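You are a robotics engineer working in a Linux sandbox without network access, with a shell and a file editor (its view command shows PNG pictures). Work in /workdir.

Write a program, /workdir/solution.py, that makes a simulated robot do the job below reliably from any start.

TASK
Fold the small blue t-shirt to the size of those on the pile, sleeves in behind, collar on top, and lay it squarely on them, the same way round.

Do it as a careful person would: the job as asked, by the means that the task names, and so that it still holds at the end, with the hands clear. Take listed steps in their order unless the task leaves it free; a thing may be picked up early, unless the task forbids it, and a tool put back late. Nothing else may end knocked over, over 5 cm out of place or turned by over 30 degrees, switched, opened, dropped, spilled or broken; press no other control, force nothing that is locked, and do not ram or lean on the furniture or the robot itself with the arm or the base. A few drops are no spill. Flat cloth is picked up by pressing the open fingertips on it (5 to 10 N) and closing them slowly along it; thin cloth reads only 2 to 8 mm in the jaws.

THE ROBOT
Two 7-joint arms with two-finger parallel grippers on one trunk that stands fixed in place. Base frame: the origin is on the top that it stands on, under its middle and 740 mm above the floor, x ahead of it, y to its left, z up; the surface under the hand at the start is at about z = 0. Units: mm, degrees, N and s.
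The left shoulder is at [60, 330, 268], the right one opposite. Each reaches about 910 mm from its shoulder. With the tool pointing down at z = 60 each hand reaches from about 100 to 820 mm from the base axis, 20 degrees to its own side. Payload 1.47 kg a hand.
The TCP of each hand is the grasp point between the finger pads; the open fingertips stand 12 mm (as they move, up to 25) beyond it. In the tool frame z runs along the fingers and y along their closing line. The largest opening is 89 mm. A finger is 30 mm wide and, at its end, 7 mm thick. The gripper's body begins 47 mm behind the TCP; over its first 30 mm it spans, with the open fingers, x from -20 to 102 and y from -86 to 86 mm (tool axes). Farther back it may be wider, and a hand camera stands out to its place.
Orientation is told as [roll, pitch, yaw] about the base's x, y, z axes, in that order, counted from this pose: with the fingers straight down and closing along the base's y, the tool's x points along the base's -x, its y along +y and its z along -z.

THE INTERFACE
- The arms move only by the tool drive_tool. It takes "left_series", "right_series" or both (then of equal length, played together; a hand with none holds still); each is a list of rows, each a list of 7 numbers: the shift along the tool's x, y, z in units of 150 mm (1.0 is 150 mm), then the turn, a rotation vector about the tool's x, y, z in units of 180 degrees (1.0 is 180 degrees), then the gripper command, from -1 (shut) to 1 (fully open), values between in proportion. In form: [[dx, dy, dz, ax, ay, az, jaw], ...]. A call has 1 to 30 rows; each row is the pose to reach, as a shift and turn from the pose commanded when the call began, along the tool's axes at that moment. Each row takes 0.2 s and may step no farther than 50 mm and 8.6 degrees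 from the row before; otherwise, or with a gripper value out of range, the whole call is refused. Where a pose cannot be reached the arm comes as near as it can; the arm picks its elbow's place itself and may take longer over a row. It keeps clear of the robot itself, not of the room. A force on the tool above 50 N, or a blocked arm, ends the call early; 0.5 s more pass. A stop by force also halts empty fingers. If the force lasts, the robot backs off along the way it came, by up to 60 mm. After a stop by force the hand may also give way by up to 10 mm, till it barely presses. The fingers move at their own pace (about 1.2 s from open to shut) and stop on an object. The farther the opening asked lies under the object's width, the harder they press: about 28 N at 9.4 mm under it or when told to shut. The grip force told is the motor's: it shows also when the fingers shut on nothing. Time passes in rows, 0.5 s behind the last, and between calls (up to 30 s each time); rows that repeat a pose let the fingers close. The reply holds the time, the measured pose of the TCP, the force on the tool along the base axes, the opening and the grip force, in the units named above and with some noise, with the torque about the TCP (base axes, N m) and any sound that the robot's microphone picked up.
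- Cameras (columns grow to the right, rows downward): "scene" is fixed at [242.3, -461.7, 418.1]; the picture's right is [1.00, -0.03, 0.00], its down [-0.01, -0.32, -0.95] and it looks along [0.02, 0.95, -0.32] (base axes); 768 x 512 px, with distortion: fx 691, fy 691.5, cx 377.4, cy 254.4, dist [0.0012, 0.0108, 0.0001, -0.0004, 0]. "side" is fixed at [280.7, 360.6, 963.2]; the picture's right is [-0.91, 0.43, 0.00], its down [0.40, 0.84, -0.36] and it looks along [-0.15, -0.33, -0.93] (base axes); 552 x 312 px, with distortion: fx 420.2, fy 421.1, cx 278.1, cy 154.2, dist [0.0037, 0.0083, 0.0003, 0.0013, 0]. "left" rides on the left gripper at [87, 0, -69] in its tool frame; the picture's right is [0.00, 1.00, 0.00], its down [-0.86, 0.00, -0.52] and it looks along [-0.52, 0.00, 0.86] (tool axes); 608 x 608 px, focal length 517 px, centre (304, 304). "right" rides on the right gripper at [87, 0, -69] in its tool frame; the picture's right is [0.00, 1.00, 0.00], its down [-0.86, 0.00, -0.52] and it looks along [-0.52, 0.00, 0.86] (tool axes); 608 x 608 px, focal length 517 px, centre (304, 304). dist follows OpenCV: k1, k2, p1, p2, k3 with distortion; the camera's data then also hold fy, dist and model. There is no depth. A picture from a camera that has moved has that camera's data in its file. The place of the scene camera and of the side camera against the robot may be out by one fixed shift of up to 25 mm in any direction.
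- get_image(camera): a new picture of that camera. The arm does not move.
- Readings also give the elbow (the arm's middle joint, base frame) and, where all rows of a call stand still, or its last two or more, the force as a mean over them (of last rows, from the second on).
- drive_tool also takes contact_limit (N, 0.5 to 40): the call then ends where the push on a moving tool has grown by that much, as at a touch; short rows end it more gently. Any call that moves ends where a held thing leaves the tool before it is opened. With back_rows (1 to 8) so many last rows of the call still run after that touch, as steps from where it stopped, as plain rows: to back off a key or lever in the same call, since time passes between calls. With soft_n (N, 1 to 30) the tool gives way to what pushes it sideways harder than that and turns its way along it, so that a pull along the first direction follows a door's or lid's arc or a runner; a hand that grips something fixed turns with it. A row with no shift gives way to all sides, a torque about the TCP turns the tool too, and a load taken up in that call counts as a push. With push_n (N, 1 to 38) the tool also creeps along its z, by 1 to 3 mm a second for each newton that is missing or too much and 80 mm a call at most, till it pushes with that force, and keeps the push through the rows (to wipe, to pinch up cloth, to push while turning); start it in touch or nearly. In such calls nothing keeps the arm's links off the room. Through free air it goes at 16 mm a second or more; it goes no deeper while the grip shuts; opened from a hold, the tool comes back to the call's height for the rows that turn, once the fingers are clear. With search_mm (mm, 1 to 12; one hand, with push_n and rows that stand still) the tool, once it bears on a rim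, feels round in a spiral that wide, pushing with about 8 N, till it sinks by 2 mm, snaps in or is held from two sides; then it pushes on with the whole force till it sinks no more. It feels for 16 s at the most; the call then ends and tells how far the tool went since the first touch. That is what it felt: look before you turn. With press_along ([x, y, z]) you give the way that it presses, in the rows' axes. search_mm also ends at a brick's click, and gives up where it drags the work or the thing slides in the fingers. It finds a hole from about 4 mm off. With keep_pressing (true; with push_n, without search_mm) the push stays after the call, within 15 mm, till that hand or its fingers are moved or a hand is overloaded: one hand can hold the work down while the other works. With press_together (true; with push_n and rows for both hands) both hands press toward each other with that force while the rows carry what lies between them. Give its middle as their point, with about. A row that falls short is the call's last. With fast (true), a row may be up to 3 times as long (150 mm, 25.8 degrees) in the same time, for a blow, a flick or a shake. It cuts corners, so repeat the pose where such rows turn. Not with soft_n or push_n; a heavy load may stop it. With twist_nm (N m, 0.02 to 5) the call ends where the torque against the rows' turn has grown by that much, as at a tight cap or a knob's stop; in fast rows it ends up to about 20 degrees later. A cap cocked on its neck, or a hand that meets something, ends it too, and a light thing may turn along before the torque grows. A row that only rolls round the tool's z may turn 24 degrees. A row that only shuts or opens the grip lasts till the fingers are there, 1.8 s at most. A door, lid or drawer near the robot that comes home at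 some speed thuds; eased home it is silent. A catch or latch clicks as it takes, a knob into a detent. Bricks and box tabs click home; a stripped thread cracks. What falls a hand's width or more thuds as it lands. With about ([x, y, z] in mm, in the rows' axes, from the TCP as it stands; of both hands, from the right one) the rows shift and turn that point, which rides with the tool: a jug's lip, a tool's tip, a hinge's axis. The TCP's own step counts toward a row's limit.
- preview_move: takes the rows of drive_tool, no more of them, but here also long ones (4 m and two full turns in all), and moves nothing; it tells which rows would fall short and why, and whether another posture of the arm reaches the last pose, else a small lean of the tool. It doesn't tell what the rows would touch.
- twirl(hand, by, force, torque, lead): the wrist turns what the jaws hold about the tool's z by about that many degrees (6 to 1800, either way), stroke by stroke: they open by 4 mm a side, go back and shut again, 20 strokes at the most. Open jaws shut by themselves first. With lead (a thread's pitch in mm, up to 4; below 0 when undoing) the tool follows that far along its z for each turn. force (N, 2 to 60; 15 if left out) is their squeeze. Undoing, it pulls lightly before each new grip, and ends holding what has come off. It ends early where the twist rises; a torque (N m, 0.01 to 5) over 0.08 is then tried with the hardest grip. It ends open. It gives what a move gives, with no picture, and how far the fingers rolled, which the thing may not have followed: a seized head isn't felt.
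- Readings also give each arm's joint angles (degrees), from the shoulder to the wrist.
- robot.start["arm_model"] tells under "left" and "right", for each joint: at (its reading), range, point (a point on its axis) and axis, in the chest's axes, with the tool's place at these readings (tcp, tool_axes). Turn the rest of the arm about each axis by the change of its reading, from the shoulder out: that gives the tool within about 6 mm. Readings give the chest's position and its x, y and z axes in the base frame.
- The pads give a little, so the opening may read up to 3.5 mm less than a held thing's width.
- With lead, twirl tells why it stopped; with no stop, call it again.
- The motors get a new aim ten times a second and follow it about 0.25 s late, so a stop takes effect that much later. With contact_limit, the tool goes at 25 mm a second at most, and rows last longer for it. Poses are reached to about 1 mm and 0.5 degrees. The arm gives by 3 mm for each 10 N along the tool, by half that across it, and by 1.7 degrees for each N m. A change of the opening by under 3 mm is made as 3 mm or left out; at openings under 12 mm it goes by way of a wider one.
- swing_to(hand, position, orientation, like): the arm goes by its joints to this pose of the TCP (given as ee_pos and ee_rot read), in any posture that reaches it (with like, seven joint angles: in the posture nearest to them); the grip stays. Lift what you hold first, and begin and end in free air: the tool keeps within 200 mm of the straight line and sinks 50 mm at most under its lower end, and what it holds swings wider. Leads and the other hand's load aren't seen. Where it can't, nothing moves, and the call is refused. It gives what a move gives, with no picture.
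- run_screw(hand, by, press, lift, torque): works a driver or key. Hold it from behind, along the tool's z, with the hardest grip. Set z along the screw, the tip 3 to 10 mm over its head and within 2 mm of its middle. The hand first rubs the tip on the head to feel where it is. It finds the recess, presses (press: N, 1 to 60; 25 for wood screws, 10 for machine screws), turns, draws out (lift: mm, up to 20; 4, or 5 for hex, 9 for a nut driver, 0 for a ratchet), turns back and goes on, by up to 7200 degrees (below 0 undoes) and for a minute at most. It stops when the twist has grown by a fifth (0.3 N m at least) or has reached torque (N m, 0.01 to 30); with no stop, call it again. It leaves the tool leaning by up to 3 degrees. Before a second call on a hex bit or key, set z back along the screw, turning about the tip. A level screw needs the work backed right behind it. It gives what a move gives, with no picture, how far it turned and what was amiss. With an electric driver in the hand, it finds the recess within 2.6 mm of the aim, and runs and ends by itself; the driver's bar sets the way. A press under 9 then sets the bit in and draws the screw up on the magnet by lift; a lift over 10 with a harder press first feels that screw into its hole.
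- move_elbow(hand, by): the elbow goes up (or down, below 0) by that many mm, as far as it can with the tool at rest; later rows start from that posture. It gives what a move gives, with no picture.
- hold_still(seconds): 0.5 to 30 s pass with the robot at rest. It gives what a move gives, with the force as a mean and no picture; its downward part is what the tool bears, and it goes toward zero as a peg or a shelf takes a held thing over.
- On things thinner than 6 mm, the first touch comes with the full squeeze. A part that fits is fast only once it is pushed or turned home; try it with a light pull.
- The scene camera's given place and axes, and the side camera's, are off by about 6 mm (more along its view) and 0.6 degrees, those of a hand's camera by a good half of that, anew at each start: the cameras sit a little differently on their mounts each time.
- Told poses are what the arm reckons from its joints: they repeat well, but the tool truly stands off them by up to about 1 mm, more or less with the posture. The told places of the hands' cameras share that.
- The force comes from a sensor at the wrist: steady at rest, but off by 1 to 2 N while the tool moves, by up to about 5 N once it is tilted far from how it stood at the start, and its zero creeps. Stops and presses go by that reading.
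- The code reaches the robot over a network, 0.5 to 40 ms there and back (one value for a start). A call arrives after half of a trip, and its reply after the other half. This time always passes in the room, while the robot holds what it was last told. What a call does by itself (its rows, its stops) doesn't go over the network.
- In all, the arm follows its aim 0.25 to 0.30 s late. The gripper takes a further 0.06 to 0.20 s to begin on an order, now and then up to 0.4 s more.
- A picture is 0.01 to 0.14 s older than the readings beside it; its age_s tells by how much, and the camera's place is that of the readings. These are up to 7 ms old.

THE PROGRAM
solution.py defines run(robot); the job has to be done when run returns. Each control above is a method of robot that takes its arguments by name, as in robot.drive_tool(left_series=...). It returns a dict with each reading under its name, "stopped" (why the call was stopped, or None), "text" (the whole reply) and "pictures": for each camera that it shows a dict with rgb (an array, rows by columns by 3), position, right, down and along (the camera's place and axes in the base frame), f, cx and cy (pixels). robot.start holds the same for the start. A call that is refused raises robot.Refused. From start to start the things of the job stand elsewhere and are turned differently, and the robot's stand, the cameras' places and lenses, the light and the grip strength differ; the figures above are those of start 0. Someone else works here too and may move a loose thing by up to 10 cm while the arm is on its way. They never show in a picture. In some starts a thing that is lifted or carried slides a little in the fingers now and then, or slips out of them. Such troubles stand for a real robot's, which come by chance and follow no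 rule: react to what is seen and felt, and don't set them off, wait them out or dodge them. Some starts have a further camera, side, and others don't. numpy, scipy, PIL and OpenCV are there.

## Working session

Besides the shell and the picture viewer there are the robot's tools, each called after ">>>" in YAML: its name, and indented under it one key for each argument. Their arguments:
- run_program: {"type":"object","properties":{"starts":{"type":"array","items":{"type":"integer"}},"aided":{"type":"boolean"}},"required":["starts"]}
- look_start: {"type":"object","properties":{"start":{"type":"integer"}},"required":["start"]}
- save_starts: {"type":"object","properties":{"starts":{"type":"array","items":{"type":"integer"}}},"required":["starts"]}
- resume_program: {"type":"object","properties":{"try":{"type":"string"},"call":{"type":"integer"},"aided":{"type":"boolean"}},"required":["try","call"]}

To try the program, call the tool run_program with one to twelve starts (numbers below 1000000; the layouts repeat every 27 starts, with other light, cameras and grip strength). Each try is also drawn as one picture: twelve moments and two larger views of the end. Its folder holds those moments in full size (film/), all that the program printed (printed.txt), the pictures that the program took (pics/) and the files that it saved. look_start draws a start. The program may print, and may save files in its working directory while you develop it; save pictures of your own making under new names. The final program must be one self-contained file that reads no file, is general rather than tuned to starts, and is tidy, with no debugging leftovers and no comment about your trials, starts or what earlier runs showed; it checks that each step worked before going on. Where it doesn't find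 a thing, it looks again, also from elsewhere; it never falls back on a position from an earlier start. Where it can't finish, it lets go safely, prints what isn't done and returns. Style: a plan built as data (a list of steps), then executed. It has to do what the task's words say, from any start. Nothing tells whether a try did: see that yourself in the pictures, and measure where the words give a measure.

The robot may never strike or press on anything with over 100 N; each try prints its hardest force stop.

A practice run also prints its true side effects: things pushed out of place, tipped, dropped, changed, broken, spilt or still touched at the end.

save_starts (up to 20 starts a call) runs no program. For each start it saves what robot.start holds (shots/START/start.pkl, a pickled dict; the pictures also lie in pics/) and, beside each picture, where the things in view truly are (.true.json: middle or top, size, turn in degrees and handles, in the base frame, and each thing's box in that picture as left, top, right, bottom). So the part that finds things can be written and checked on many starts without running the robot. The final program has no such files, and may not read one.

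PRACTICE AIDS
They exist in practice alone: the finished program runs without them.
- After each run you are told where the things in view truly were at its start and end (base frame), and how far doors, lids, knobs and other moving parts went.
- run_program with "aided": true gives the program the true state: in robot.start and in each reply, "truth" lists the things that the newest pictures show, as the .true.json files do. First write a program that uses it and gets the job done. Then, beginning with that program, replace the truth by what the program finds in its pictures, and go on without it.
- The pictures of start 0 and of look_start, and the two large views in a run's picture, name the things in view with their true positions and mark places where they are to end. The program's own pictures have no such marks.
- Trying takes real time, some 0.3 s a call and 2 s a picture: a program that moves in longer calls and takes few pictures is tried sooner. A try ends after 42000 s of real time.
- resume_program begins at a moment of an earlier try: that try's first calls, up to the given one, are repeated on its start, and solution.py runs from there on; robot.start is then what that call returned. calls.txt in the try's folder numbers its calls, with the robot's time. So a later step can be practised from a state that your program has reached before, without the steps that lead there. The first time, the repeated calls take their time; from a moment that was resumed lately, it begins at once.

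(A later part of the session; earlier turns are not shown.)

```bash
cd /workdir && sed -n 301,600p job.py; cat dev.py mk.sh
```

```text
            print('HEM' if is_hem else 'SHOULDERS', angle, face_up, *edge)
            way = self.choose(lay.ways(self.room, *hands))
            if way:
                self.lay_out(lay, self.pinch(way), 2 * HALF_WIDTH + (10 if is_hem else 60))
                self.face_up = face_up
                return True
        return False

    def lay_out_by_tips(self, ring):
        """Takes two tips that lie well apart."""
        def merit(pair):
            return -abs(norm(pair[0][0] - pair[1][0]) - 320) - 0.3 * (pair[0][2] + pair[1][2])
        lay = Lay(self.site(0))
        pairs = sorted(combinations(tips(ring, widest=160), 2), key=merit, reverse=True)
        for pair in pairs[self.misses // 2:]:
            grips = sorted((pose(place + 20 * inward, 0, heading(inward)) for place, inward, _ in pair), key=lambda p: -p[1])
            print('TIPS', pair[0][0], pair[1][0])
            way = self.choose(lay.ways(self.room, *grips), TIGHT - 6)
            if way:
                self.lay_out(lay, self.pinch(way, jaws=50, thickness=8), 400)
                self.face_up = True
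                return True
        return False

    def lay_out(self, lay, paths, widest):
        """Lifts the pinched shirt, draws it taut and lays it out."""
        self.carry({hand: path[:3] for hand, path in paths.items()}, 48)
        width = self.draw_taut(widest) if self.holding(HANDS) else HEM_GRIP
        spins = {h: self.arms.at[h][3] for h in HANDS}
        spare, paths = self.room.fit(lay.paths(width), spins, pinch=False)
        while spare < 0 and width > HEM_GRIP + 10:
            width -= 20
            spare, paths = self.room.fit(lay.paths(width), spins, pinch=False)
        print('LAY', 0, round(width), spare)
        if spare < TOO_TIGHT:
            raise Setback("there is no room to lay the shirt out")
        self.shirt_at, self.last_lay = lay.frame.to_table((0, 235)), lay
        self.put_down(paths, 48)

    def move_to_site(self, xy, z, thickness):
        """One hand lifts the shirt at one place and puts it down where there is room."""
        site = self.site(0).to_table((0, 180))
        ridge = heading(site - xy) + 90
        path = [pose(xy, z, ridge), pose(xy, z + 330, ridge)] + Frame(site, ridge - 90).path([(0, 0, z + 330), (0, 30, 40)], 90, brush=5)
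        self.put_down(self.pinch(self.choose(self.room.ways(shared(path))), jaws=60, thickness=thickness), 40)
        self.shirt_at, self.last_lay = site, None

    # The steps: each looks, and tells that it is done or else makes one more attempt

    def survey(self, attempt):
        shift = 60 * attempt
        wide = {"left": eye([380 + shift, 300, HIGH], 0, 0), "right": eye([380 + shift, -280, HIGH], 0, 0)}
        self.move({h: [changed(self.arms.at[h], xy=wide[h][:2] + [40, 0], z=420, spin=0.6 * self.arms.at[h][3]), wide[h]] for h in HANDS},
                  step=90, turn=20, fast=True)
        views = [View(self.arms.picture(hand), 0) for hand in HANDS]
        self.move({"left": eye([380, 10 + shift, HIGH], 0, 0), "right": PARKED["right"]}, step=100, fast=True)
        views.append(View(self.arms.picture("left"), 0))
        cloth = np.any([v.cloth for v in views], axis=0) & np.all([v.cloth | ~v.seen for v in views], axis=0)
        found = sorted(patches(cloth, 3000), key=lambda p: GRID[p].mean(0)[1])
        if not found:
            return False
        self.top = bare_top(views, cloth)
        self.room = Room(self.top, cloth, 70.0)
        pile = next(filter(None, (self.find_pile(GRID[patch].mean(0)) for patch in found)), None)
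        if pile is None:
            self.park()
            return False
        self.take_pile(pile)
        print('PILE', self.pile.middle, self.pile.frame.angle, self.pile.width, self.pile.length, self.pile.height, self.pile.fullness, 'wall', self.room.wall)
        loose = patches(cloth & ~filled(pile.corners(20)), 3000)
        self.shirt_at = GRID[loose[0] if loose else self.top].mean(0)
        return True

    def take_pile(self, pile):
        self.pile, self.room = pile, Room(self.top, filled(pile.corners(7)), pile.height + 12)

    def clear_pile(self, attempt):
        """Takes the shirt off the pile if it has come to lie badly there."""
        if not self.on_pile:
            return True
        if self.misses < 2:
            self.move_to_site(self.pile.middle, self.pile.height + 8, 35)
        self.on_pile = self.stacked = False
        self.take_pile(self.find_pile(self.pile.middle) or self.pile)
        return True

    def spread(self, attempt):
        """Lifts the shirt by two ends and lays it out, until it lies flat and face down where it can be folded."""
        self.find_shirt(HIGH if self.last_lay else CLOSE, 5.0)
        match, share = best_match(self.patch)
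        self.frame, misfit = lying_open(self.patch, match)
        if self.print_shows or misfit < 2:
            self.face_up = self.print_shows
        profile = Profile(self.patch, self.frame)
        sleeves = min(profile.side(side, np.arange(50, 216, 2.0)).max() for side in (1, -1)) - HALF_WIDTH
        print('STATE', self.patch.sum() * 4, round(share, 2), 'up' if self.face_up else 'down', self.print_shows, self.frame.origin, round(self.frame.angle), 'misfit', round(misfit, 2), 'sleeves', sleeves)
        if misfit < 1 and not self.face_up and (sleeves > 14 or attempt > 3):
            print('MERIT', np.array(folding_merit(self.room, self.frame)))
            if min(folding_merit(self.room, self.frame)) > TOO_TIGHT + 4:
                self.last_lay = None
                return True
        ring = outline(self.patch)
        edges = self.edges_to_lift(ring, match if share > 0.42 else None) if self.misses < 3 and attempt % 6 < 5 else []
        if not (any(self.lay_out_by_edge(*edge) for edge in edges) or self.lay_out_by_tips(ring)):
            self.move_to_site(self.shirt_at, 0, 35)
        return False

    def draw_sleeves(self, attempt):
        """Takes the cuffs and draws the sleeves out flat."""
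        self.find_shirt(HIGH, 5.0)
        self.frame = lying_open(self.patch, self.frame)[0]
        profile = Profile(self.patch, self.frame)
        cuffs = {side: profile.cuff(side) for side in (1, -1)}
        self.report(); print('CUFFS', cuffs)
        if min(cuff[0] for cuff in cuffs.values()) > CUFF[0] - (16, 55, 60)[attempt]:
            return True
        way = self.choose(self.room.ways(shared(*(cuff_path(self.frame, side, cuff) for side, cuff in cuffs.items()))), TIGHT)
        if way and attempt < 2:
            paths = self.pinch(way)
            self.carry({hand: path[:1] for hand, path in paths.items()}, 20)
            self.arms.go({hand: changed(path[1], opening=0) for hand, path in paths.items()}, step=5, contact_limit=1.0)
            self.release({hand: np.array(path[1:]) + np.r_[self.arms.at[hand][:2] - path[1][:2], np.zeros(5)] for hand, path in paths.items()})
        return False

    def fold_side(self, attempt, side):
        """Turns the sleeve and the hem's corner over together, or one after the other where the arms are in each other's way."""
        profile, crease = self.find_edges(), self.pile.width / 2 - 1
        hem = profile.bottom(side * (profile.side(side, 370) - 25))
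        cuff, corner = profile.cuff(side), np.array([profile.side(side, hem - 30), hem])
        self.report(); print('SIDE', side, 'crease', round(crease), 'cuff', cuff, 'corner', corner)
        sleeve_out, corner_out = cuff[0] > crease + 40, corner[0] > crease + 15
        if not sleeve_out and not corner_out:
            off = profile.side(side, np.arange(70, 231, 10)) - crease
            if np.abs(off).max() > 25 or profile.bottom(0) < LENGTH - 60:
                raise Setback("the side is not folded straight")
            return True
        sleeves = [sleeve_path(self.frame, side, crease - (0 if corner_out else 14), cuff - (inset, 0)) for inset in (0, 28)]
        corners = [corner_path(self.frame, side, crease, corner - (0, inset)) for inset in (0, 25)]
        choices = [(pair, TIGHT) for pair in product(sleeves, corners) if sleeve_out and corner_out and not VAR.get('single')]
        choices += [([path], least) for least in (TIGHT, TOO_TIGHT) for path in (corners if corner_out else sleeves)]
        way = next(filter(None, (self.choose(self.room.ways(shared(*paths)), least) for paths, least in choices)), None)
        self.shirt_at = self.frame.to_table((0, 230))
        self.put_down(self.pinch(way), 30)
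        return False

    def fold_hem(self, attempt):
        """Both hands take the hem up to the shoulders."""
        profile = self.find_edges()
        if profile.bottom(0) < 0.75 * LENGTH:
            self.find_packet()
            return True
        left, right = (profile.side(side, profile.bottom(0) - 30) for side in (1, -1))
        middle, half = (left - right) / 2, max(left + right - 44, HEM_SPACING) / 2
        self.report()
        paths = [hem_path(self.frame, (u, profile.bottom(u)), self.pile.length - 6, profile.middle() - middle) for u in (middle + half, middle - half)]
        self.shirt_at = self.frame.to_table((0, 112))
        self.put_down(self.pinch(self.choose(self.room.ways(shared(*paths), MORE_LEANS), 0), thickness=10, force=8), 36)
        return False

    def turn_round(self, attempt):
        """Turns the packet on the table so that, laid over, it has its collar where those on the pile have theirs."""
        self.find_packet()
        angle = self.pile.frame.angle + 180
        if abs(wrap(self.frame.angle - angle)) < 50:
            return True
        for path, expected in self.packet.turns(self.room, angle)[:4]:
            print('TURN', expected.origin, expected.angle)
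            way = self.choose(self.room.ways(shared(path)), TIGHT)
            if way:
                paths = self.pinch(way, jaws=FOLD_JAWS, thickness=14, force=8)
                self.frame = expected
                self.put_down(paths, 36)
                return False
        raise Setback("there is no room to turn the shirt")

    def way_to_pile(self):
        """The way for both hands; where one cannot follow to the end, they lay the shirt short of its place."""
        half = VAR.get('half', FOLD_SPACING / 2)
        edge = self.packet.width / 2 - 20
        for least, self.short in product((0, TIGHT), (0, 50, 100, 140)):
            shares = [{h: self.packet.transfer(self.pile, u, start, self.short) for h, u in zip(HANDS, grips)}
                      for grips, start in (((half, -half), -35), ((edge, -half), -5))]
            way = next(filter(None, (self.choose(self.room.ways([share], MORE_LEANS), least) for share in shares)), None)
            if way:
                print('SHORT', self.short)
                return way
        return None

    def stack(self, attempt):
        """Both hands lift the packet by its fold and lay it over onto the pile."""
        if self.stacked:
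            return True
        self.find_packet()
        self.take_pile(self.find_pile(self.pile.middle) or self.pile)
        paths = self.pinch(self.way_to_pile(), jaws=FOLD_JAWS, thickness=14, force=8)
        for first, last in ((0, 2), (2, 3)):
            self.carry({h: path[first:last] for h, path in paths.items()}, 36)
            self.arms.picture('scene')
            self.on_pile = last == 3 and not any(self.holding([hand]) for hand in paths)
            if not self.holding(paths):
                raise Setback("the folded shirt has slipped out of the fingers")
        self.move({hand: [self.arms.at[hand]] * 2 for hand in paths})
        self.on_pile = self.stacked = True
        self.put_down({h: path[3:] for h, path in paths.items()}, 30)
        return False

    def settle(self, attempt):
        """Draws the shirt by its fold into its place, if it lies short of that."""
        pile = self.pile
        off = self.check_pile()
        if off[1] > -16 or attempt == 2:
            self.park()
            return True
        fold, z = (pile.length + self.packet.length) / 2 + 4, pile.height + 8
        grip = fold - FOLD_BITE + FOLD_JAWS / 2
        path = pile.frame.path([(off[0], grip + off[1], z - 8), (off[0], grip + off[1] + 8, z + 14), (0, grip - 14, z + 14)], 90)
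        self.put_down(self.pinch(self.choose(self.room.ways(shared(path), MORE_LEANS)), jaws=FOLD_JAWS, thickness=24, force=8), 24)
        return False

    def check_pile(self):
        """The shirt has to show its print in the right place and must not stand out over the pile."""
        pile = self.pile
        view, patch = self.look_at_whole(pile.frame.to_table((0, pile.length / 2 - self.short / 2)), pile.height + 25)
        self.arms.picture('scene')
        logo = None if view is None else Pile(view, patch, pile.height + 25).logo
        if logo is None:
            raise Setback("the shirt's print does not show on the pile")
        off = pile.frame.from_table(logo) - (0, PRINT_DOWN + (pile.length - self.packet.length) / 2)
        standing_out = overhang(patch, pile.frame, pile.width, pile.length)
        print('FINAL', off, round(standing_out, 1), 'pile logo', pile.frame.from_table(pile.logo))
        return off


# What to do, by which step with which arguments, and how many attempts it is given.
PLAN = [
    ("find the shirt and the pile", Job.survey, (), 3),
    ("keep the pile clear", Job.clear_pile, (), 4),
    ("spread the shirt out face down", Job.spread, (), 14),
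    ("draw the sleeves out", Job.draw_sleeves, (), 3),
    ("fold one side and its sleeve in", Job.fold_side, (1,), 5),
    ("fold the other side and its sleeve in", Job.fold_side, (-1,), 5),
    ("fold the hem up", Job.fold_hem, (), 4),
    ("turn the folded shirt round", Job.turn_round, (), 4),
    ("lay the shirt on the pile", Job.stack, (), 4),
    ("draw it into place", Job.settle, (), 3),
]
BEGIN_AGAIN, SPREADING = 1, 2


def complete(job, step, arguments, attempts, deadline):
    for attempt in range(attempts):
        if job.arms.reply["time_s"] > deadline:
            break
        try:
            if step(job, attempt, *arguments):
                return
        except Miss as miss:
            print('MISS', miss)
            job.let_go()
    raise Setback("it does not work out")


def run(robot):
    job, at, setbacks = Job(robot), 0, 0
    while at < len(PLAN):
        name, step, arguments, attempts = PLAN[at]
        print('STEP', name)
        try:
            complete(job, step, arguments, attempts, VAR.get('limit', TIME_LIMIT) if at <= SPREADING else np.inf)
            at += 1
        except Exception as trouble:
            print('SETBACK', f"Could not {name}: {trouble}."); print(traceback.format_exc() if not isinstance(trouble, Setback) else '')
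            setbacks += 1
            try:
                job.let_go()
            except (Setback, robot.Refused) as more:
                print(f"The hands could not be parked: {more}.")
            if at == 0 or setbacks > VAR.get('setbacks', 0) or job.arms.reply["time_s"] > VAR.get('limit', TIME_LIMIT):
                print("Not done: " + "; ".join(entry[0] for entry in PLAN[at:]) + ".")
                return
            at = BEGIN_AGAIN


import pickle, time, sys, traceback, builtins
np.set_printoptions(precision=1, suppress=True, linewidth=220)
_LOG = open('log.txt', 'w')
def print(*a, **k):
    _LOG.write(' '.join(map(str, a)) + '\n'); _LOG.flush()
class Spy:
    def __init__(s, robot):
        s.r = robot; s.start = robot.start; s.Refused = robot.Refused; s.t0 = time.time(); s.n = 0; s.last = robot.start; s.truth = robot.start.get('truth')
    def caller(s):
        f = sys._getframe(2)
        while f.f_code.co_name in ('go', 'picture', 'move', 'call', '<listcomp>', '<dictcomp>', 'carry', 'look', 'look_at_whole'): f = f.f_back
        return f.f_code.co_name
    def shirt(s):
        for t in s.truth or []:
            if t['name'].startswith('small'): return t
    def __getattr__(s, name):
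        def call(**k):
            tag = s.caller(); rep = getattr(s.r, name)(**k)
            if name == 'preview_move': return rep
            s.n += 1; s.truth = rep.get('truth') or s.truth
            if name == 'get_image':
                P = rep['pictures'][k['camera']]
                P2 = dict(P, truth=rep.get('truth'), state={a: b for a, b in s.last.items() if a[:4] in ('left', 'righ')})
                pickle.dump(P2, open(f'v_{s.n:03d}_{tag}_{k["camera"]}.pkl', 'wb'))
                print(f'#{s.n} pic {tag} {k["camera"]}'); return rep
            L = s.last = rep; r = lambda v: '[' + ' '.join(f'{x:.0f}' for x in v) + ']'
            rows = len(k.get('left_series') or k.get('right_series') or [])
            print(f"#{s.n} [{time.time()-s.t0:.0f}s t={L['time_s']:.1f}] {tag} n={rows}", *[f"{h[0]}:{r(L[h+'_ee_pos'][:2])[:-1]} {L[h+'_ee_pos'][2]}] {r(L[h+'_ee_rot'])} F{L[h+'_ft_force']} o{L[h+'_opening']} g{L[h+'_gripper_force']}" for h in HANDS if h + '_series' in k or name != 'drive_tool'])
            if L['stopped']: print('    STOP', L['stopped'][:150])
            for line in L['text'].split('\n'):
                if 'out of reach' in line or 'sound' in line or 'heard' in line: print('    NOTE', line[:220])
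            t = s.shirt()
            if t and rep.get('truth'): print('      T', *[r(p) for p in t['own_corners'] + [t['neck']]], t['lies_open'], t['top_z'], 'q', r(L['left_joint angles']), r(L['right_joint angles']))
            return rep
        return call
_run = run
LAYOUT = {(292, 147): 0, (250, -51): 1, (351, -131): 2, (343, 5): 3, (369, -155): 4, (401, 285): 5, (298, 57): 6, (333, 174): 7, (296, 68): 8, (403, 135): 9, (346, -134): 10, (419, 197): 11, (313, -3): 12, (337, 72): 13, (309, 172): 14, (162, 74): 15, (298, 129): 16, (383, -79): 17, (321, 2): 18, (357, 3): 19, (444, 148): 20, (300, -40): 21, (327, 69): 22, (338, 233): 23, (325, 50): 24, (323, -122): 25, (345, 76): 26}
VAR = {}
def run(robot):
    try:
        T = robot.start.get('truth'); k = T and LAYOUT.get(tuple(int(x) for x in T[0]['centre'][:2]))
        VAR.update(globals().get('VARIANTS', {}).get(k, {})); print('LAYOUT', k, VAR)
        _run(Spy(robot))
    except BaseException:
        print('CRASH', traceback.format_exc()); builtins.print(traceback.format_exc()[-300:])
#!/bin/bash
cat "$@" dev.py > solution.py
```

```bash
cd /workdir && cat > var.py <<'E'
VARIANTS = {22: {'half': 50}, 24: {'half': 62}, 12: {'half': 45}, 3: {'half': 62}, 21: {'half': 50}, 18: {'half': 45}, 8: {'half': 62}, 6: {'half': 50}, 17: {'half': 56}, 2: {'half': 50}, 10: {'half': 50}, 25: {'half': 50}}
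E
./mk.sh base.py top.py plan.py folds.py job.py var.py && python3 -c "import solution"
```

```text
(no output)
```

>>> run_program:
  starts: [103,105,93,84,102,99,89,87,98,83,91,106]
  aided: true

```text
start 103: the program ran to its end; ended at 294 s after 177 calls; force stops 0; side effects: none; picture: runs/019_start103/film.png
truly, at the start (base frame, mm): small blue t-shirt middle [327.0, 69.0, 26.0], its own corners (two of the hem, then the upper outer ends) [[344.0, 62.0, 1.0], [309.0, 120.0, 1.0], [287.0, 155.0, 5.0], [394.0, -3.0, 1.0]], the middle of its top edge [324.0, 184.0, 1.0], 24% lying open; folded blue t-shirt middle [367.0, -391.0, 52.0], turned -75.0 degrees; folded blue t-shirt middle [372.0, -383.0, 31.0], turned -73.0 degrees; folded blue t-shirt middle [368.0, -389.0, 10.0], turned -76.0 degrees
truly, at the end (base frame, mm): small blue t-shirt middle [354.0, -396.0, 80.0], its own corners (two of the hem, then the upper outer ends) [[434.0, -334.0, 64.0], [443.0, -438.0, 84.0], [370.0, -432.0, 90.0], [365.0, -393.0, 77.0]], the middle of its top edge [467.0, -356.0, 67.0], 26% lying open; folded blue t-shirt middle [367.0, -391.0, 52.0], turned -75.0 degrees

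start 105: the program ran to its end; ended at 236 s after 142 calls; force stops 0; side effects: none; picture: runs/019_start105/film.png
truly, at the start (base frame, mm): small blue t-shirt middle [325.0, 50.0, 26.0], its own corners (two of the hem, then the upper outer ends) [[342.0, 40.0, 1.0], [318.0, 103.0, 1.0], [303.0, 142.0, 5.0], [378.0, -34.0, 1.0]], the middle of its top edge [344.0, 163.0, 1.0], 24% lying open; folded blue t-shirt middle [363.0, -308.0, 52.0], turned -77.0 degrees; folded blue t-shirt middle [368.0, -299.0, 31.0], turned -76.0 degrees; folded blue t-shirt middle [364.0, -305.0, 10.0], turned -79.0 degrees; clothes basket middle [454.0, 510.0, 25.0], turned -90.0 degrees; washing powder box middle [699.0, 520.0, 65.0], turned -85.0 degrees
truly, at the end (base frame, mm): small blue t-shirt middle [339.0, -307.0, 77.0], its own corners (two of the hem, then the upper outer ends) [[410.0, -189.0, 61.0], [425.0, -338.0, 71.0], [363.0, -309.0, 74.0], [383.0, -326.0, 84.0]], the middle of its top edge [453.0, -271.0, 64.0], 30% lying open; folded blue t-shirt middle [363.0, -308.0, 52.0], turned -77.0 degrees

start 93: the program ran to its end; ended at 194 s after 121 calls; force stops 0; side effects: none; picture: runs/019_start93/film.png
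truly, at the start (base frame, mm): small blue t-shirt middle [313.0, -3.0, 26.0], its own corners (two of the hem, then the upper outer ends) [[331.0, -7.0, 1.0], [289.0, 45.0, 1.0], [262.0, 77.0, 5.0], [389.0, -65.0, 1.0]], the middle of its top edge [295.0, 111.0, 1.0], 24% lying open; folded blue t-shirt middle [290.0, -360.0, 52.0], turned -77.0 degrees; folded blue t-shirt middle [296.0, -350.0, 31.0], turned -76.0 degrees; folded blue t-shirt middle [292.0, -356.0, 10.0], turned -79.0 degrees; clothes basket middle [404.0, 460.0, 25.0], turned -90.0 degrees
truly, at the end (base frame, mm): small blue t-shirt middle [320.0, -10.0, 9.0], its own corners (two of the hem, then the upper outer ends) [[108.0, -15.0, 19.0], [117.0, 13.0, 4.0], [429.0, -19.0, 18.0], [412.0, 1.0, 36.0]], the middle of its top edge [523.0, 7.0, 2.0], 50% lying open; folded blue t-shirt middle [290.0, -360.0, 52.0], turned -77.0 degrees

start 84: the program ran to its end; ended at 217 s after 130 calls; force stops 0; side effects: none; picture: runs/019_start84/film.png
truly, at the start (base frame, mm): small blue t-shirt middle [343.0, 5.0, 26.0], its own corners (two of the hem, then the upper outer ends) [[358.0, -7.0, 1.0], [342.0, 58.0, 1.0], [331.0, 99.0, 5.0], [386.0, -84.0, 1.0]], the middle of its top edge [375.0, 115.0, 1.0], 24% lying open; folded blue t-shirt middle [378.0, -311.0, 52.0], turned -103.0 degrees; folded blue t-shirt middle [384.0, -314.0, 31.0], turned -102.0 degrees; folded blue t-shirt middle [377.0, -317.0, 10.0], turned -105.0 degrees; clothes basket middle [454.0, 510.0, 25.0], turned -90.0 degrees
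truly, at the end (base frame, mm): small blue t-shirt middle [364.0, -306.0, 75.0], its own corners (two of the hem, then the upper outer ends) [[476.0, -272.0, 68.0], [440.0, -402.0, 73.0], [410.0, -303.0, 79.0], [383.0, -351.0, 67.0]], the middle of its top edge [479.0, -323.0, 64.0], 29% lying open; folded blue t-shirt middle [378.0, -311.0, 52.0], turned -103.0 degrees

start 102: the program ran to its end; ended at 220 s after 140 calls; force stops 0; side effects: none; picture: runs/019_start102/film.png
truly, at the start (base frame, mm): small blue t-shirt middle [300.0, -40.0, 26.0], its own corners (two of the hem, then the upper outer ends) [[318.0, -45.0, 1.0], [278.0, 9.0, 1.0], [253.0, 42.0, 5.0], [373.0, -106.0, 1.0]], the middle of its top edge [288.0, 74.0, 1.0], 24% lying open; folded blue t-shirt middle [349.0, -353.0, 52.0], turned -67.0 degrees; folded blue t-shirt middle [352.0, -350.0, 31.0], turned -66.0 degrees; folded blue t-shirt middle [350.0, -356.0, 10.0], turned -68.0 degrees; clothes basket middle [454.0, 410.0, 25.0], turned -90.0 degrees
truly, at the end (base frame, mm): small blue t-shirt middle [330.0, -351.0, 76.0], its own corners (two of the hem, then the upper outer ends) [[372.0, -217.0, 53.0], [430.0, -350.0, 70.0], [346.0, -298.0, 80.0], [374.0, -343.0, 76.0]], the middle of its top edge [441.0, -316.0, 64.0], 27% lying open; folded blue t-shirt middle [349.0, -353.0, 52.0], turned -67.0 degrees; folded blue t-shirt middle [352.0, -350.0, 31.0], turned -66.0 degrees

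start 99: the program ran to its end; ended at 259 s after 157 calls; force stops 0; side effects: wear tee is still touched; picture: runs/019_start99/film.png
truly, at the start (base frame, mm): small blue t-shirt middle [321.0, 2.0, 26.0], its own corners (two of the hem, then the upper outer ends) [[340.0, 3.0, 1.0], [286.0, 42.0, 1.0], [251.0, 66.0, 5.0], [411.0, -38.0, 1.0]], the middle of its top edge [274.0, 107.0, 1.0], 24% lying open; folded blue t-shirt middle [290.0, -366.0, 52.0], turned -65.0 degrees; folded blue t-shirt middle [292.0, -364.0, 31.0], turned -64.0 degrees; clothes basket middle [454.0, 510.0, 25.0], turned -90.0 degrees; folded blue t-shirt middle [290.0, -371.0, 10.0], turned -66.0 degrees; washing powder box middle [699.0, 520.0, 65.0], turned -85.0 degrees
truly, at the end (base frame, mm): small blue t-shirt middle [253.0, -372.0, 76.0], its own corners (two of the hem, then the upper outer ends) [[278.0, -268.0, 61.0], [364.0, -391.0, 66.0], [297.0, -329.0, 86.0], [237.0, -331.0, 82.0]], the middle of its top edge [349.0, -303.0, 64.0], 28% lying open; folded blue t-shirt middle [290.0, -366.0, 52.0], turned -65.0 degrees; folded blue t-shirt middle [292.0, -364.0, 31.0], turned -64.0 degrees

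start 89: the program ran to its end; ended at 218 s after 143 calls; force stops 0; side effects: none; picture: runs/019_start89/film.png
truly, at the start (base frame, mm): small blue t-shirt middle [296.0, 68.0, 26.0], its own corners (two of the hem, then the upper outer ends) [[313.0, 60.0, 1.0], [284.0, 120.0, 1.0], [266.0, 158.0, 5.0], [355.0, -11.0, 1.0]], the middle of its top edge [306.0, 183.0, 1.0], 23% lying open; folded blue t-shirt middle [448.0, -291.0, 52.0], turned -113.0 degrees; folded blue t-shirt middle [454.0, -287.0, 31.0], turned -112.0 degrees; folded blue t-shirt middle [446.0, -289.0, 10.0], turned -115.0 degrees; clothes basket middle [454.0, 510.0, 25.0], turned -90.0 degrees
truly, at the end (base frame, mm): small blue t-shirt middle [429.0, -284.0, 78.0], its own corners (two of the hem, then the upper outer ends) [[542.0, -297.0, 68.0], [489.0, -389.0, 65.0], [439.0, -285.0, 97.0], [462.0, -305.0, 71.0]], the middle of its top edge [531.0, -328.0, 67.0], 28% lying open

start 87: the program ran to its end; ended at 181 s after 102 calls; force stops 0; side effects: none; picture: runs/019_start87/film.png
truly, at the start (base frame, mm): small blue t-shirt middle [298.0, 57.0, 26.0], its own corners (two of the hem, then the upper outer ends) [[316.0, 53.0, 1.0], [273.0, 105.0, 1.0], [246.0, 137.0, 5.0], [375.0, -4.0, 1.0]], the middle of its top edge [278.0, 171.0, 1.0], 24% lying open; clothes basket middle [404.0, 610.0, 25.0], turned -90.0 degrees; folded blue t-shirt middle [335.0, -256.0, 52.0], turned -78.0 degrees; washing powder box middle [649.0, 620.0, 65.0], turned -85.0 degrees; folded blue t-shirt middle [341.0, -245.0, 31.0], turned -76.0 degrees; folded blue t-shirt middle [337.0, -252.0, 10.0], turned -79.0 degrees
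truly, at the end (base frame, mm): small blue t-shirt middle [343.0, 91.0, 7.0], its own corners (two of the hem, then the upper outer ends) [[256.0, 215.0, 2.0], [335.0, 182.0, 2.0], [584.0, 166.0, 2.0], [223.0, -87.0, 4.0]], the middle of its top edge [457.0, -54.0, 2.0], 71% lying open; folded blue t-shirt middle [335.0, -256.0, 52.0], turned -78.0 degrees

start 98: the program ran to its end; ended at 231 s after 141 calls; force stops 0; side effects: none; picture: runs/019_start98/film.png
truly, at the start (base frame, mm): small blue t-shirt middle [383.0, -79.0, 26.0], its own corners (two of the hem, then the upper outer ends) [[398.0, -91.0, 1.0], [381.0, -26.0, 1.0], [369.0, 14.0, 5.0], [427.0, -168.0, 1.0]], the middle of its top edge [413.0, 31.0, 1.0], 24% lying open; folded blue t-shirt middle [412.0, -370.0, 52.0], turned -85.0 degrees; folded blue t-shirt middle [419.0, -361.0, 31.0], turned -84.0 degrees; folded blue t-shirt middle [414.0, -369.0, 10.0], turned -87.0 degrees; clothes basket middle [454.0, 410.0, 25.0], turned -90.0 degrees; washing powder box middle [699.0, 420.0, 65.0], turned -85.0 degrees
truly, at the end (base frame, mm): small blue t-shirt middle [387.0, -367.0, 75.0], its own corners (two of the hem, then the upper outer ends) [[447.0, -285.0, 86.0], [479.0, -421.0, 70.0], [432.0, -331.0, 85.0], [437.0, -387.0, 76.0]], the middle of its top edge [504.0, -346.0, 64.0], 29% lying open; folded blue t-shirt middle [412.0, -370.0, 52.0], turned -85.0 degrees

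start 83: the program ran to its end; ended at 234 s after 144 calls; force stops 0; side effects: none; picture: runs/019_start83/film.png
truly, at the start (base frame, mm): small blue t-shirt middle [351.0, -131.0, 26.0], its own corners (two of the hem, then the upper outer ends) [[367.0, -141.0, 1.0], [345.0, -78.0, 1.0], [330.0, -39.0, 5.0], [402.0, -215.0, 1.0]], the middle of its top edge [372.0, -18.0, 1.0], 23% lying open; folded blue t-shirt middle [228.0, -549.0, 52.0], turned -69.0 degrees; folded blue t-shirt middle [231.0, -545.0, 31.0], turned -68.0 degrees
truly, at the end (base frame, mm): small blue t-shirt middle [226.0, -547.0, 83.0], its own corners (two of the hem, then the upper outer ends) [[252.0, -497.0, 64.0], [296.0, -563.0, 64.0], [273.0, -522.0, 88.0], [243.0, -555.0, 90.0]], the middle of its top edge [342.0, -499.0, 49.0], 25% lying open

start 91: the program ran to its end; ended at 215 s after 128 calls; force stops 0; side effects: none; picture: runs/019_start91/film.png
truly, at the start (base frame, mm): small blue t-shirt middle [346.0, -134.0, 26.0], its own corners (two of the hem, then the upper outer ends) [[360.0, -147.0, 1.0], [351.0, -81.0, 1.0], [346.0, -39.0, 5.0], [378.0, -227.0, 1.0]], the middle of its top edge [391.0, -28.0, 1.0], 24% lying open; folded blue t-shirt middle [232.0, -480.0, 52.0], turned -89.0 degrees; folded blue t-shirt middle [240.0, -474.0, 31.0], turned -88.0 degrees; folded blue t-shirt middle [232.0, -482.0, 10.0], turned -91.0 degrees
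truly, at the end (base frame, mm): small blue t-shirt middle [239.0, -470.0, 80.0], its own corners (two of the hem, then the upper outer ends) [[287.0, -417.0, 67.0], [293.0, -500.0, 75.0], [305.0, -512.0, 72.0], [298.0, -498.0, 85.0]], the middle of its top edge [357.0, -447.0, 46.0], 29% lying open

start 106: the program ran to its end; ended at 187 s after 112 calls; force stops 1, the hardest at 531 N; side effects: none; picture: runs/019_start106/film.png
truly, at the start (base frame, mm): small blue t-shirt middle [323.0, -122.0, 26.0], its own corners (two of the hem, then the upper outer ends) [[340.0, -130.0, 1.0], [308.0, -71.0, 1.0], [288.0, -34.0, 5.0], [386.0, -198.0, 1.0]], the middle of its top edge [327.0, -8.0, 1.0], 24% lying open; folded blue t-shirt middle [349.0, -503.0, 52.0], turned -67.0 degrees; folded blue t-shirt middle [352.0, -500.0, 31.0], turned -65.0 degrees; folded blue t-shirt middle [350.0, -506.0, 10.0], turned -68.0 degrees
truly, at the end (base frame, mm): small blue t-shirt middle [375.0, -57.0, 9.0], its own corners (two of the hem, then the upper outer ends) [[159.0, -42.0, 30.0], [163.0, -23.0, 8.0], [481.0, -99.0, 10.0], [452.0, -53.0, 38.0]], the middle of its top edge [575.0, -83.0, 2.0], 49% lying open
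```

```bash
cd /workdir && ls runs/019_start106 | head -50 && tail -45 runs/019_start106/log.txt | cut -c1-330
```

```text
calls.txt
film
film.png
log.txt
pics
printed.txt
solution.py
v_002_survey_left.pkl
v_003_survey_right.pkl
v_005_survey_left.pkl
v_007_find_pile_right.pkl
v_009_find_pile_right.pkl
v_011_find_shirt_right.pkl
v_024_find_shirt_right.pkl
v_037_find_shirt_right.pkl
v_046_find_shirt_right.pkl
v_055_find_shirt_right.pkl
v_063_find_shirt_right.pkl
v_073_find_shirt_right.pkl
FIT 21 0.0 {'left': [[196, 20, 25, 82, -1, -4, 0], [638, -37, 48, 82, 0, 0, 30]], 'right': [[179, -94, 25, -98, 0, -3, 0], [618, -150, 52, -98, 10, 0, 30]]}
#64 [3117s t=152.5] travel n=5 l:[196 22 134.1] [-0 -4 -98] F[0.2, -0.1, -0.1] o41.6 g0.1 r:[179 -95 135.2] [0 3 81] F[0.1, -0.2, 0.2] o42.0 g0.0
      T [204 -34 26] [196 -20 15] [521 -106 10] [491 -61 38] [616 -86 2] 0.49 41.0 q [-5 -50 67 150 55 66 105] [1 -62 59 158 50 76 120]
#65 [3128s t=154.1] pinch n=3 l:[196 22 41.1] [-0 -4 -98] F[0.2, -0.2, -0.1] o41.6 g0.0 r:[178 -94 42.5] [0 3 82] F[0.0, -0.2, 0.2] o42.0 g0.0
      T [204 -34 26] [196 -20 15] [521 -106 10] [491 -61 38] [616 -86 2] 0.49 41.0 q [-17 -43 90 153 69 49 98] [3 -33 72 164 50 42 127]
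#66 [3198s t=157.0] pinch n=5 l:[197 20 27.2] [-0 -4 -98] F[0.2, 0.6, 6.1] o0.0 g18.4 r:[180 -91 28.6] [0 2 82] F[-0.5, -1.8, 6.7] o2.4 g23.1
      T [195 -30 29] [190 -20 15] [510 -108 10] [481 -64 38] [606 -89 2] 0.48 41.0 q [-20 -42 94 152 72 47 96] [-1 -29 77 164 51 37 127]
MISS the fingers catch no cloth
#67 [3219s t=157.8] let_go n=1 l:[195 21 49.5] [-0 -4 -98] F[0.4, -0.1, -0.5] o0.0 g18.9 r:[177 -98 48.0] [0 3 82] F[0.3, 0.0, 0.0] o2.4 g22.8
      T [188 -34 30] [182 -30 11] [508 -109 10] [479 -64 38] [604 -89 2] 0.49 41.0 q [-15 -43 87 153 67 50 99] [5 -35 70 165 50 44 127]
#68 [3246s t=159.4] let_go n=1 l:[195 20 49.5] [-0 -4 -98] F[0.4, -0.3, -0.3] o42.4 g0.0 r:[177 -98 47.9] [0 3 82] F[0.0, -0.1, 0.1] o41.6 g0.0
      T [188 -38 27] [182 -30 11] [508 -109 10] [479 -64 38] [604 -89 2] 0.49 41.0 q [-15 -43 87 153 67 50 99] [5 -35 70 165 50 44 127]
#69 [3254s t=160.8] let_go n=4 l:[195 21 199.0] [-0 -4 -98] F[0.2, 0.1, -0.4] o42.4 g0.1 r:[177 -97 198.9] [0 3 82] F[0.0, -0.1, 0.2] o41.6 g0.0
      T [188 -38 27] [182 -30 11] [508 -109 10] [479 -64 38] [604 -89 2] 0.49 41.0 q [-2 -52 56 145 46 75 108] [12 -55 43 153 33 78 130]
#70 [3258s t=162.4] park n=5 l:[310 332 478.6] [0 0 -180] F[0.1, -0.2, -0.3] o88.8 g0.0 r:[310 -331 479.7] [0 -0 -180] F[0.1, 0.0, 0.1] o88.8 g0.1
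      T [188 -38 27] [182 -30 11] [508 -109 10] [479 -64 38] [604 -89 2] 0.49 41.0 q [12 -35 -7 105 -4 109 6] [32 -37 -16 104 -10 112 15]
#71 [3262s t=163.8] straighten n=0 l:[310 332 478.6] [0 0 -180] F[0.4, 0.0, -0.4] o88.8 g0.1 r:[310 -330 480.1] [0 0 -180] F[-0.2, -0.3, 0.0] o88.8 g0.1
      T [188 -38 27] [182 -30 11] [508 -109 10] [479 -64 38] [604 -89 2] 0.49 41.0 q [12 -35 -7 105 -4 110 6] [-0 -34 0 105 -0 110 -0]
#72 [3265s t=165.2] travel n=4 l:[310 332 478.6] [0 0 -180] F[0.2, -0.2, -0.4] o88.8 g0.0 r:[441 -69 576.8] [-0 31 180] F[1.2, -0.4, -0.2] o88.8 g0.0
      T [188 -38 27] [182 -30 11] [508 -109 10] [479 -64 38] [604 -89 2] 0.49 41.0 q [12 -35 -7 106 -4 109 6] [-0 -13 36 79 -10 86 35]
#73 pic find_shirt right
FRAME [604.  -91.6] -9.0 L [79. 83. 79. 79. 75. 69. 63. 57.] R [89. 91. 89. 87. 89. 91. 91. 89.] top [31. 19.  5.  5.  7.  7.  1. 17. 53.] bottom [433. 437. 437. 437. 437. 435. 437. 407. 139.]
FIT 20 0.0 {'left': [[186, 20, 25, 81, -1, -6, 0], [628, -43, 48, 81, 0, 0, 30]], 'right': [[170, -94, 25, -97, -1, -4, 0], [606, -155, 52, -99, 10, 0, 30]]}
#74 [3279s t=169.3] travel n=6 l:[185 23 134.9] [-0 -6 -99] F[0.2, -0.1, -0.1] o42.0 g0.0 r:[170 -89 136.1] [0 4 83] F[0.0, -0.2, 0.1] o42.0 g0.1
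      T [188 -38 27] [182 -30 11] [508 -109 10] [479 -64 38] [604 -89 2] 0.49 41.0 q [1 -48 63 152 54 62 106] [6 -56 58 157 45 73 125]
#75 [3302s t=171.6] pinch n=3 l:[185 22 41.9] [-0 -6 -99] F[0.3, -0.2, -0.1] o50.0 g0.1 r:[170 -91 43.2] [0 4 83] F[0.0, -0.2, 0.1] o50.0 g0.0
      T [188 -38 27] [182 -30 11] [508 -109 10] [479 -64 38] [604 -89 2] 0.49 41.0 q [-12 -37 87 155 68 44 99] [2 -38 76 163 54 47 126]
#76 [3420s t=175.7] pinch n=5 l:[215 24 52.4] [2 -22 -97] F[2.5, 3.4, -1.8] o2.4 g23.5 r:[191 -23 44.8] [2 -16 81] F[0.4, -1.9, -2.0] o2.4 g23.0
    STOP stopped in row 5 (right hand): the force on the tool passed its limit at 531 N (the readings are from after the stop) (hand on the other arm); the com
      T [204 -4 64] [203 0 43] [481 -101 10] [456 -54 38] [577 -89 2] 0.44 64.0 q [-9 -26 78 161 87 32 76] [-2 -21 78 161 76 24 106]
SETBACK Could not fold the hem up: stopped in row 5 (right hand): the force on the tool passed its limit at 531 N (the readings are from after the stop) (hand on the other arm); the commanded pose is now the measured one.

#77 [3491s t=177.9] let_go n=3 l:[183 21 46.6] [0 -4 -99] F[0.4, -0.2, -0.1] o2.4 g23.2 r:[169 -98 50.2] [0 6 83] F[0.1, 0.0, 0.0] o2.4 g23.4
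      T [165 -52 46] [166 -22 16] [481 -99 10] [452 -53 38] [575 -83 2] 0.48 47.0 q [-11 -36 86 155 62 43 104] [4 -36 71 163 47 48 129]
#78 [3552s t=180.3] let_go n=1 l:[183 21 46.6] [0 -4 -99] F[0.1, 0.1, -0.2] o41.6 g0.1 r:[169 -98 49.0] [0 6 83] F[0.0, -0.2, 0.1] o41.6 g0.1
      T [159 -42 30] [163 -23 8] [481 -99 10] [452 -53 38] [575 -83 2] 0.49 41.0 q [-11 -36 86 155 62 43 104] [4 -36 71 163 47 48 129]
#79 [3569s t=181.7] let_go n=4 l:[182 18 195.9] [0 -4 -99] F[-0.6, 1.9, -0.1] o41.6 g0.1 r:[172 -96 199.1] [0 6 83] F[0.6, -2.7, 0.0] o41.6 g0.0
      T [159 -42 30] [163 -23 8] [481 -99 10] [452 -53 38] [575 -83 2] 0.49 41.0 q [4 -50 54 146 44 71 113] [12 -54 45 151 32 80 130]
#80 [3576s t=184.0] park n=5 l:[304 316 487.0] [-2 0 -180] F[0.1, 0.0, -0.1] o88.8 g0.0 r:[314 -325 482.2] [2 -1 179] F[-0.1, -0.2, 0.1] o88.8 g0.1
      T [159 -42 30] [163 -23 8] [481 -99 10] [452 -53 38] [575 -83 2] 0.49 41.0 q [19 -35 -7 104 -6 111 11] [30 -35 -14 103 -10 112 15]
#81 [3579s t=185.2] straighten n=0 l:[310 329 480.1] [0 0 180] F[0.3, -0.1, 0.1] o88.8 g0.0 r:[315 -325 482.2] [2 -1 179] F[0.0, -0.3, 0.0] o88.8 g0.1
      T [159 -42 30] [163 -23 8] [481 -99 10] [452 -53 38] [575 -83 2] 0.49 41.0 q [0 -34 -0 105 0 110 0] [30 -35 -14 103 -10 112 15]
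#82 [3583s t=186.5] straighten n=0 l:[310 329 480.3] [0 0 180] F[0.4, -0.2, -0.1] o88.8 g0.1 r:[310 -330 479.9] [0 -0 180] F[0.1, -0.4, 0.0] o88.8 g0.0
      T [159 -42 30] [163 -23 8] [481 -99 10] [452 -53 38] [575 -83 2] 0.49 41.0 q [0 -34 -0 105 0 110 0] [0 -34 0 105 -0 110 0]
Not done: fold the hem up; turn the folded shirt round; lay the shirt on the pile; draw it into place.
```

View /workdir/runs/019_start106/film.png

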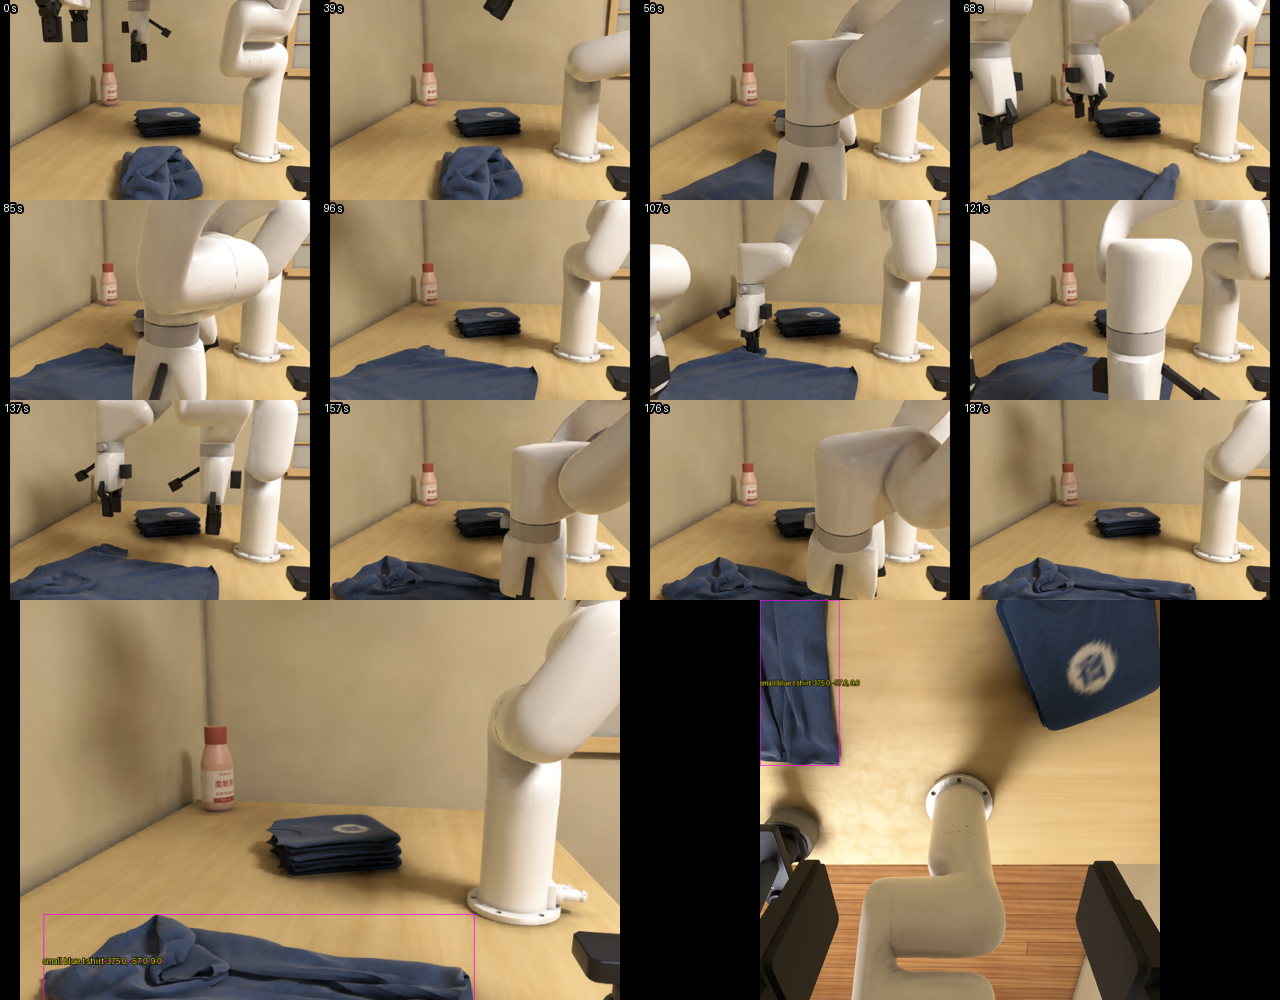

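```bash
cd /workdir && cat runs/019_start106/printed.txt; ls runs/019_start106/film runs/019_start106/pics; grep -n "" runs/019_start106/calls.txt | sed -n 95,112p | cut -c1-700
```

```text
runs/019_start106/film:
00_0s.png
01_39s.png
02_56s.png
03_68s.png
04_85s.png
05_96s.png
06_107s.png
07_121s.png
08_137s.png
09_157s.png
10_176s.png
11_187s.png

runs/019_start106/pics:
000_left.json
000_left.png
000_right.json
000_right.png
000_scene.json
000_scene.png
000_side.json
000_side.png
002_left.json
002_left.png
003_right.json
003_right.png
005_left.json
005_left.png
009_right.json
009_right.png
012_right.json
012_right.png
015_right.json
015_right.png
036_right.json
036_right.png
057_right.json
057_right.png
073_right.json
073_right.png
088_right.json
088_right.png
102_right.json
102_right.png
117_right.json
117_right.png
95:95 160.8 s preview_move
96:96 162.4 s drive_tool
97:97 163.8 s swing_to
98:98 163.9 s preview_move
99:99 165.2 s drive_tool
100:100 165.3 s get_image
101:101 166.7 s preview_move
102:102 166.8 s preview_move
103:103 169.3 s drive_tool
104:104 171.6 s drive_tool
105:105 175.7 s drive_tool
106:106 177.9 s drive_tool
107:107 180.3 s drive_tool
108:108 181.7 s drive_tool
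109:109 181.7 s preview_move
110:110 184.0 s drive_tool
111:111 185.2 s swing_to
112:112 186.5 s swing_to
```

```bash
cd /workdir && for s in 103 105 93 84 102 99 89 87 98 83 91; do echo "=== $s"; grep -E "^(LAYOUT|SETBACK|MISS|HOOKED|PACKET|FINAL|SHORT|NOWAY|    STOP|    NOTE|TURN|Not done|CRASH)" runs/019_start$s/log.txt | cut -c1-200 | uniq; done
```

```text
=== 103
LAYOUT 22 {'half': 50}
    STOP stopped in row 4 (right hand): the force on the tool changed by as much as was asked; the commanded pose now lies on the row's line, as far along as t
    STOP stopped in row 3 (right hand): the force on the tool changed by as much as was asked; the commanded pose now lies on the row's line, as far along as t
    STOP stopped in row 3 (left hand): the force on the tool changed by as much as was asked; the commanded pose now lies on the row's line, as far along as th
    STOP stopped in row 2 (right hand): the force on the tool changed by as much as was asked; the commanded pose now lies on the row's line, as far along as t
    STOP stopped in row 5 (left hand): the force on the tool changed by as much as was asked; the commanded pose now lies on the row's line, as far along as th
PACKET 170.0 219.0 0.93 1.4
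TURN [400.8 -14.1] -163.89998298732675
PACKET 174.0 215.0 0.92 1.4
SHORT 0
FINAL [18.8 -4.2] 11.4 pile logo [  1.7 143.9]
=== 105
LAYOUT 24 {'half': 62}
    STOP stopped in row 4 (left hand): the force on the tool changed by as much as was asked; the commanded pose now lies on the row's line, as far along as th
    STOP stopped in row 3 (right hand): the force on the tool changed by as much as was asked; the commanded pose now lies on the row's line, as far along as t
    STOP stopped in row 7 (left hand): the force on the tool changed by as much as was asked; the commanded pose now lies on the row's line, as far along as th
PACKET 204.0 225.0 0.92 1.5
TURN [393.9  35.3] -165.88262790392758
PACKET 204.0 221.0 0.92 3.0
SHORT 0
FINAL [ 9.3 11.9] 18.3 pile logo [  1.3 143.6]
=== 93
LAYOUT 12 {'half': 45}
    STOP stopped in row 4 (left hand): the force on the tool changed by as much as was asked; the commanded pose now lies on the row's line, as far along as th
    STOP stopped in row 3 (left hand): the force on the tool changed by as much as was asked; the commanded pose now lies on the row's line, as far along as th
MISS the fingers catch no cloth
NOWAY -9 inf
SETBACK Could not fold the hem up: the arms have no room for the next move.
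Not done: fold the hem up; turn the folded shirt round; lay the shirt on the pile; draw it into place.
=== 84
LAYOUT 3 {'half': 62}
    STOP stopped in row 4 (right hand): the force on the tool changed by as much as was asked; the commanded pose now lies on the row's line, as far along as t
    STOP stopped in row 3 (right hand): the force on the tool changed by as much as was asked; the commanded pose now lies on the row's line, as far along as t
PACKET 184.0 221.0 0.94 2.5
TURN [396.3 105.5] 167.9542843714939
PACKET 184.0 219.0 0.94 1.4
SHORT 0
FINAL [17.9  8. ] 10.5 pile logo [  2.3 144.4]
=== 102
LAYOUT 21 {'half': 50}
    STOP stopped in row 4 (left hand): the force on the tool changed by as much as was asked; the commanded pose now lies on the row's line, as far along as th
    STOP stopped in row 3 (left hand): the force on the tool changed by as much as was asked; the commanded pose now lies on the row's line, as far along as th
PACKET 178.0 223.0 0.95 3.3
TURN [358.1 -10.4] -156.01840116223693
PACKET 178.0 217.0 0.94 3.0
SHORT 0
FINAL [ 2.5 -0.6] 15.5 pile logo [  2.  142.7]
=== 99
LAYOUT 18 {'half': 45}
    STOP stopped in row 5 (left hand): the force on the tool changed by as much as was asked; the commanded pose now lies on the row's line, as far along as th
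    STOP stopped in row 3 (right hand): the force on the tool changed by as much as was asked; the commanded pose now lies on the row's line, as far along as t
    STOP stopped in row 4 (left hand): the force on the tool changed by as much as was asked; the commanded pose now lies on the row's line, as far along as th
PACKET 176.0 221.0 0.96 5.4
TURN [369.  -22.9] -153.70292235125947
PACKET 170.0 215.0 0.95 8.2
SHORT 0
FINAL [10.   9.4] 30.9 pile logo [  1.1 142.9]
=== 89
LAYOUT 8 {'half': 62}
    STOP stopped in row 4 (right hand): the force on the tool changed by as much as was asked; the commanded pose now lies on the row's line, as far along as t
    STOP stopped in row 3 (right hand): the force on the tool changed by as much as was asked; the commanded pose now lies on the row's line, as far along as t
    STOP stopped in row 5 (left hand): the force on the tool changed by as much as was asked; the commanded pose now lies on the row's line, as far along as th
PACKET 178.0 223.0 0.93 6.3
TURN [434.1 128.7] 158.63720394248813
PACKET 180.0 215.0 0.92 2.2
SHORT 0
FINAL [ 6.3 16.5] 14.5 pile logo [  3.  145.2]
=== 87
LAYOUT 6 {'half': 50}
    STOP stopped in row 4 (left hand): the force on the tool changed by as much as was asked; the commanded pose now lies on the row's line, as far along as th
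    STOP stopped in row 6 (left hand): the force on the tool changed by as much as was asked; the commanded pose now lies on the row's line, as far along as th
    STOP stopped in row 3 (right hand): the force on the tool changed by as much as was asked; the commanded pose now lies on the row's line, as far along as t
    STOP stopped in row 2 (right hand): the force on the tool changed by as much as was asked; the commanded pose now lies on the row's line, as far along as t
SETBACK Could not spread the shirt out face down: it does not work out.
Not done: spread the shirt out face down; draw the sleeves out; fold one side and its sleeve in; fold the other side and its sleeve in; fold the hem up; turn the folded shirt round; lay the shirt on t
=== 98
LAYOUT 17 {'half': 56}
    STOP stopped in row 5 (right hand): the force on the tool changed by as much as was asked; the commanded pose now lies on the row's line, as far along as t
    STOP stopped in row 3 (left hand): the force on the tool changed by as much as was asked; the commanded pose now lies on the row's line, as far along as th
PACKET 188.0 219.0 0.92 2.8
TURN [408.8   3.4] -174.65165849848276
PACKET 188.0 221.0 0.91 1.0
SHORT 0
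FINAL [ 5.6 11.9] 19.5 pile logo [  1.2 145. ]
=== 83
LAYOUT 2 {'half': 50}
    STOP stopped in row 4 (left hand): the force on the tool changed by as much as was asked; the commanded pose now lies on the row's line, as far along as th
    STOP stopped in row 3 (left hand): the force on the tool changed by as much as was asked; the commanded pose now lies on the row's line, as far along as th
PACKET 178.0 211.0 0.91 4.3
TURN [433.6 -98.4] -158.5286463114177
PACKET 176.0 207.0 0.93 2.5
NOWAY -27 inf
NOWAY -6 inf
SHORT 50
FINAL [  6.1 -38.3] 22.5 pile logo [  2.3 143.8]
NOWAY -46 inf
SETBACK Could not draw it into place: the arms have no room for the next move.
Not done: draw it into place.
=== 91
LAYOUT 10 {'half': 50}
    STOP stopped in row 4 (right hand): the force on the tool changed by as much as was asked; the commanded pose now lies on the row's line, as far along as t
    STOP stopped in row 3 (left hand): the force on the tool changed by as much as was asked; the commanded pose now lies on the row's line, as far along as th
PACKET 188.0 213.0 0.93 18.1
TURN [399.9 -60.2] -179.20720089496712
PACKET 192.0 217.0 0.91 17.7
NOWAY -16 inf
NOWAY -28 inf
NOWAY -8 inf
SHORT 50
FINAL [ 17.6 -36.4] 23.2 pile logo [ -0.4 141.6]
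NOWAY -46 inf
SETBACK Could not draw it into place: the arms have no room for the next move.
Not done: draw it into place.
```

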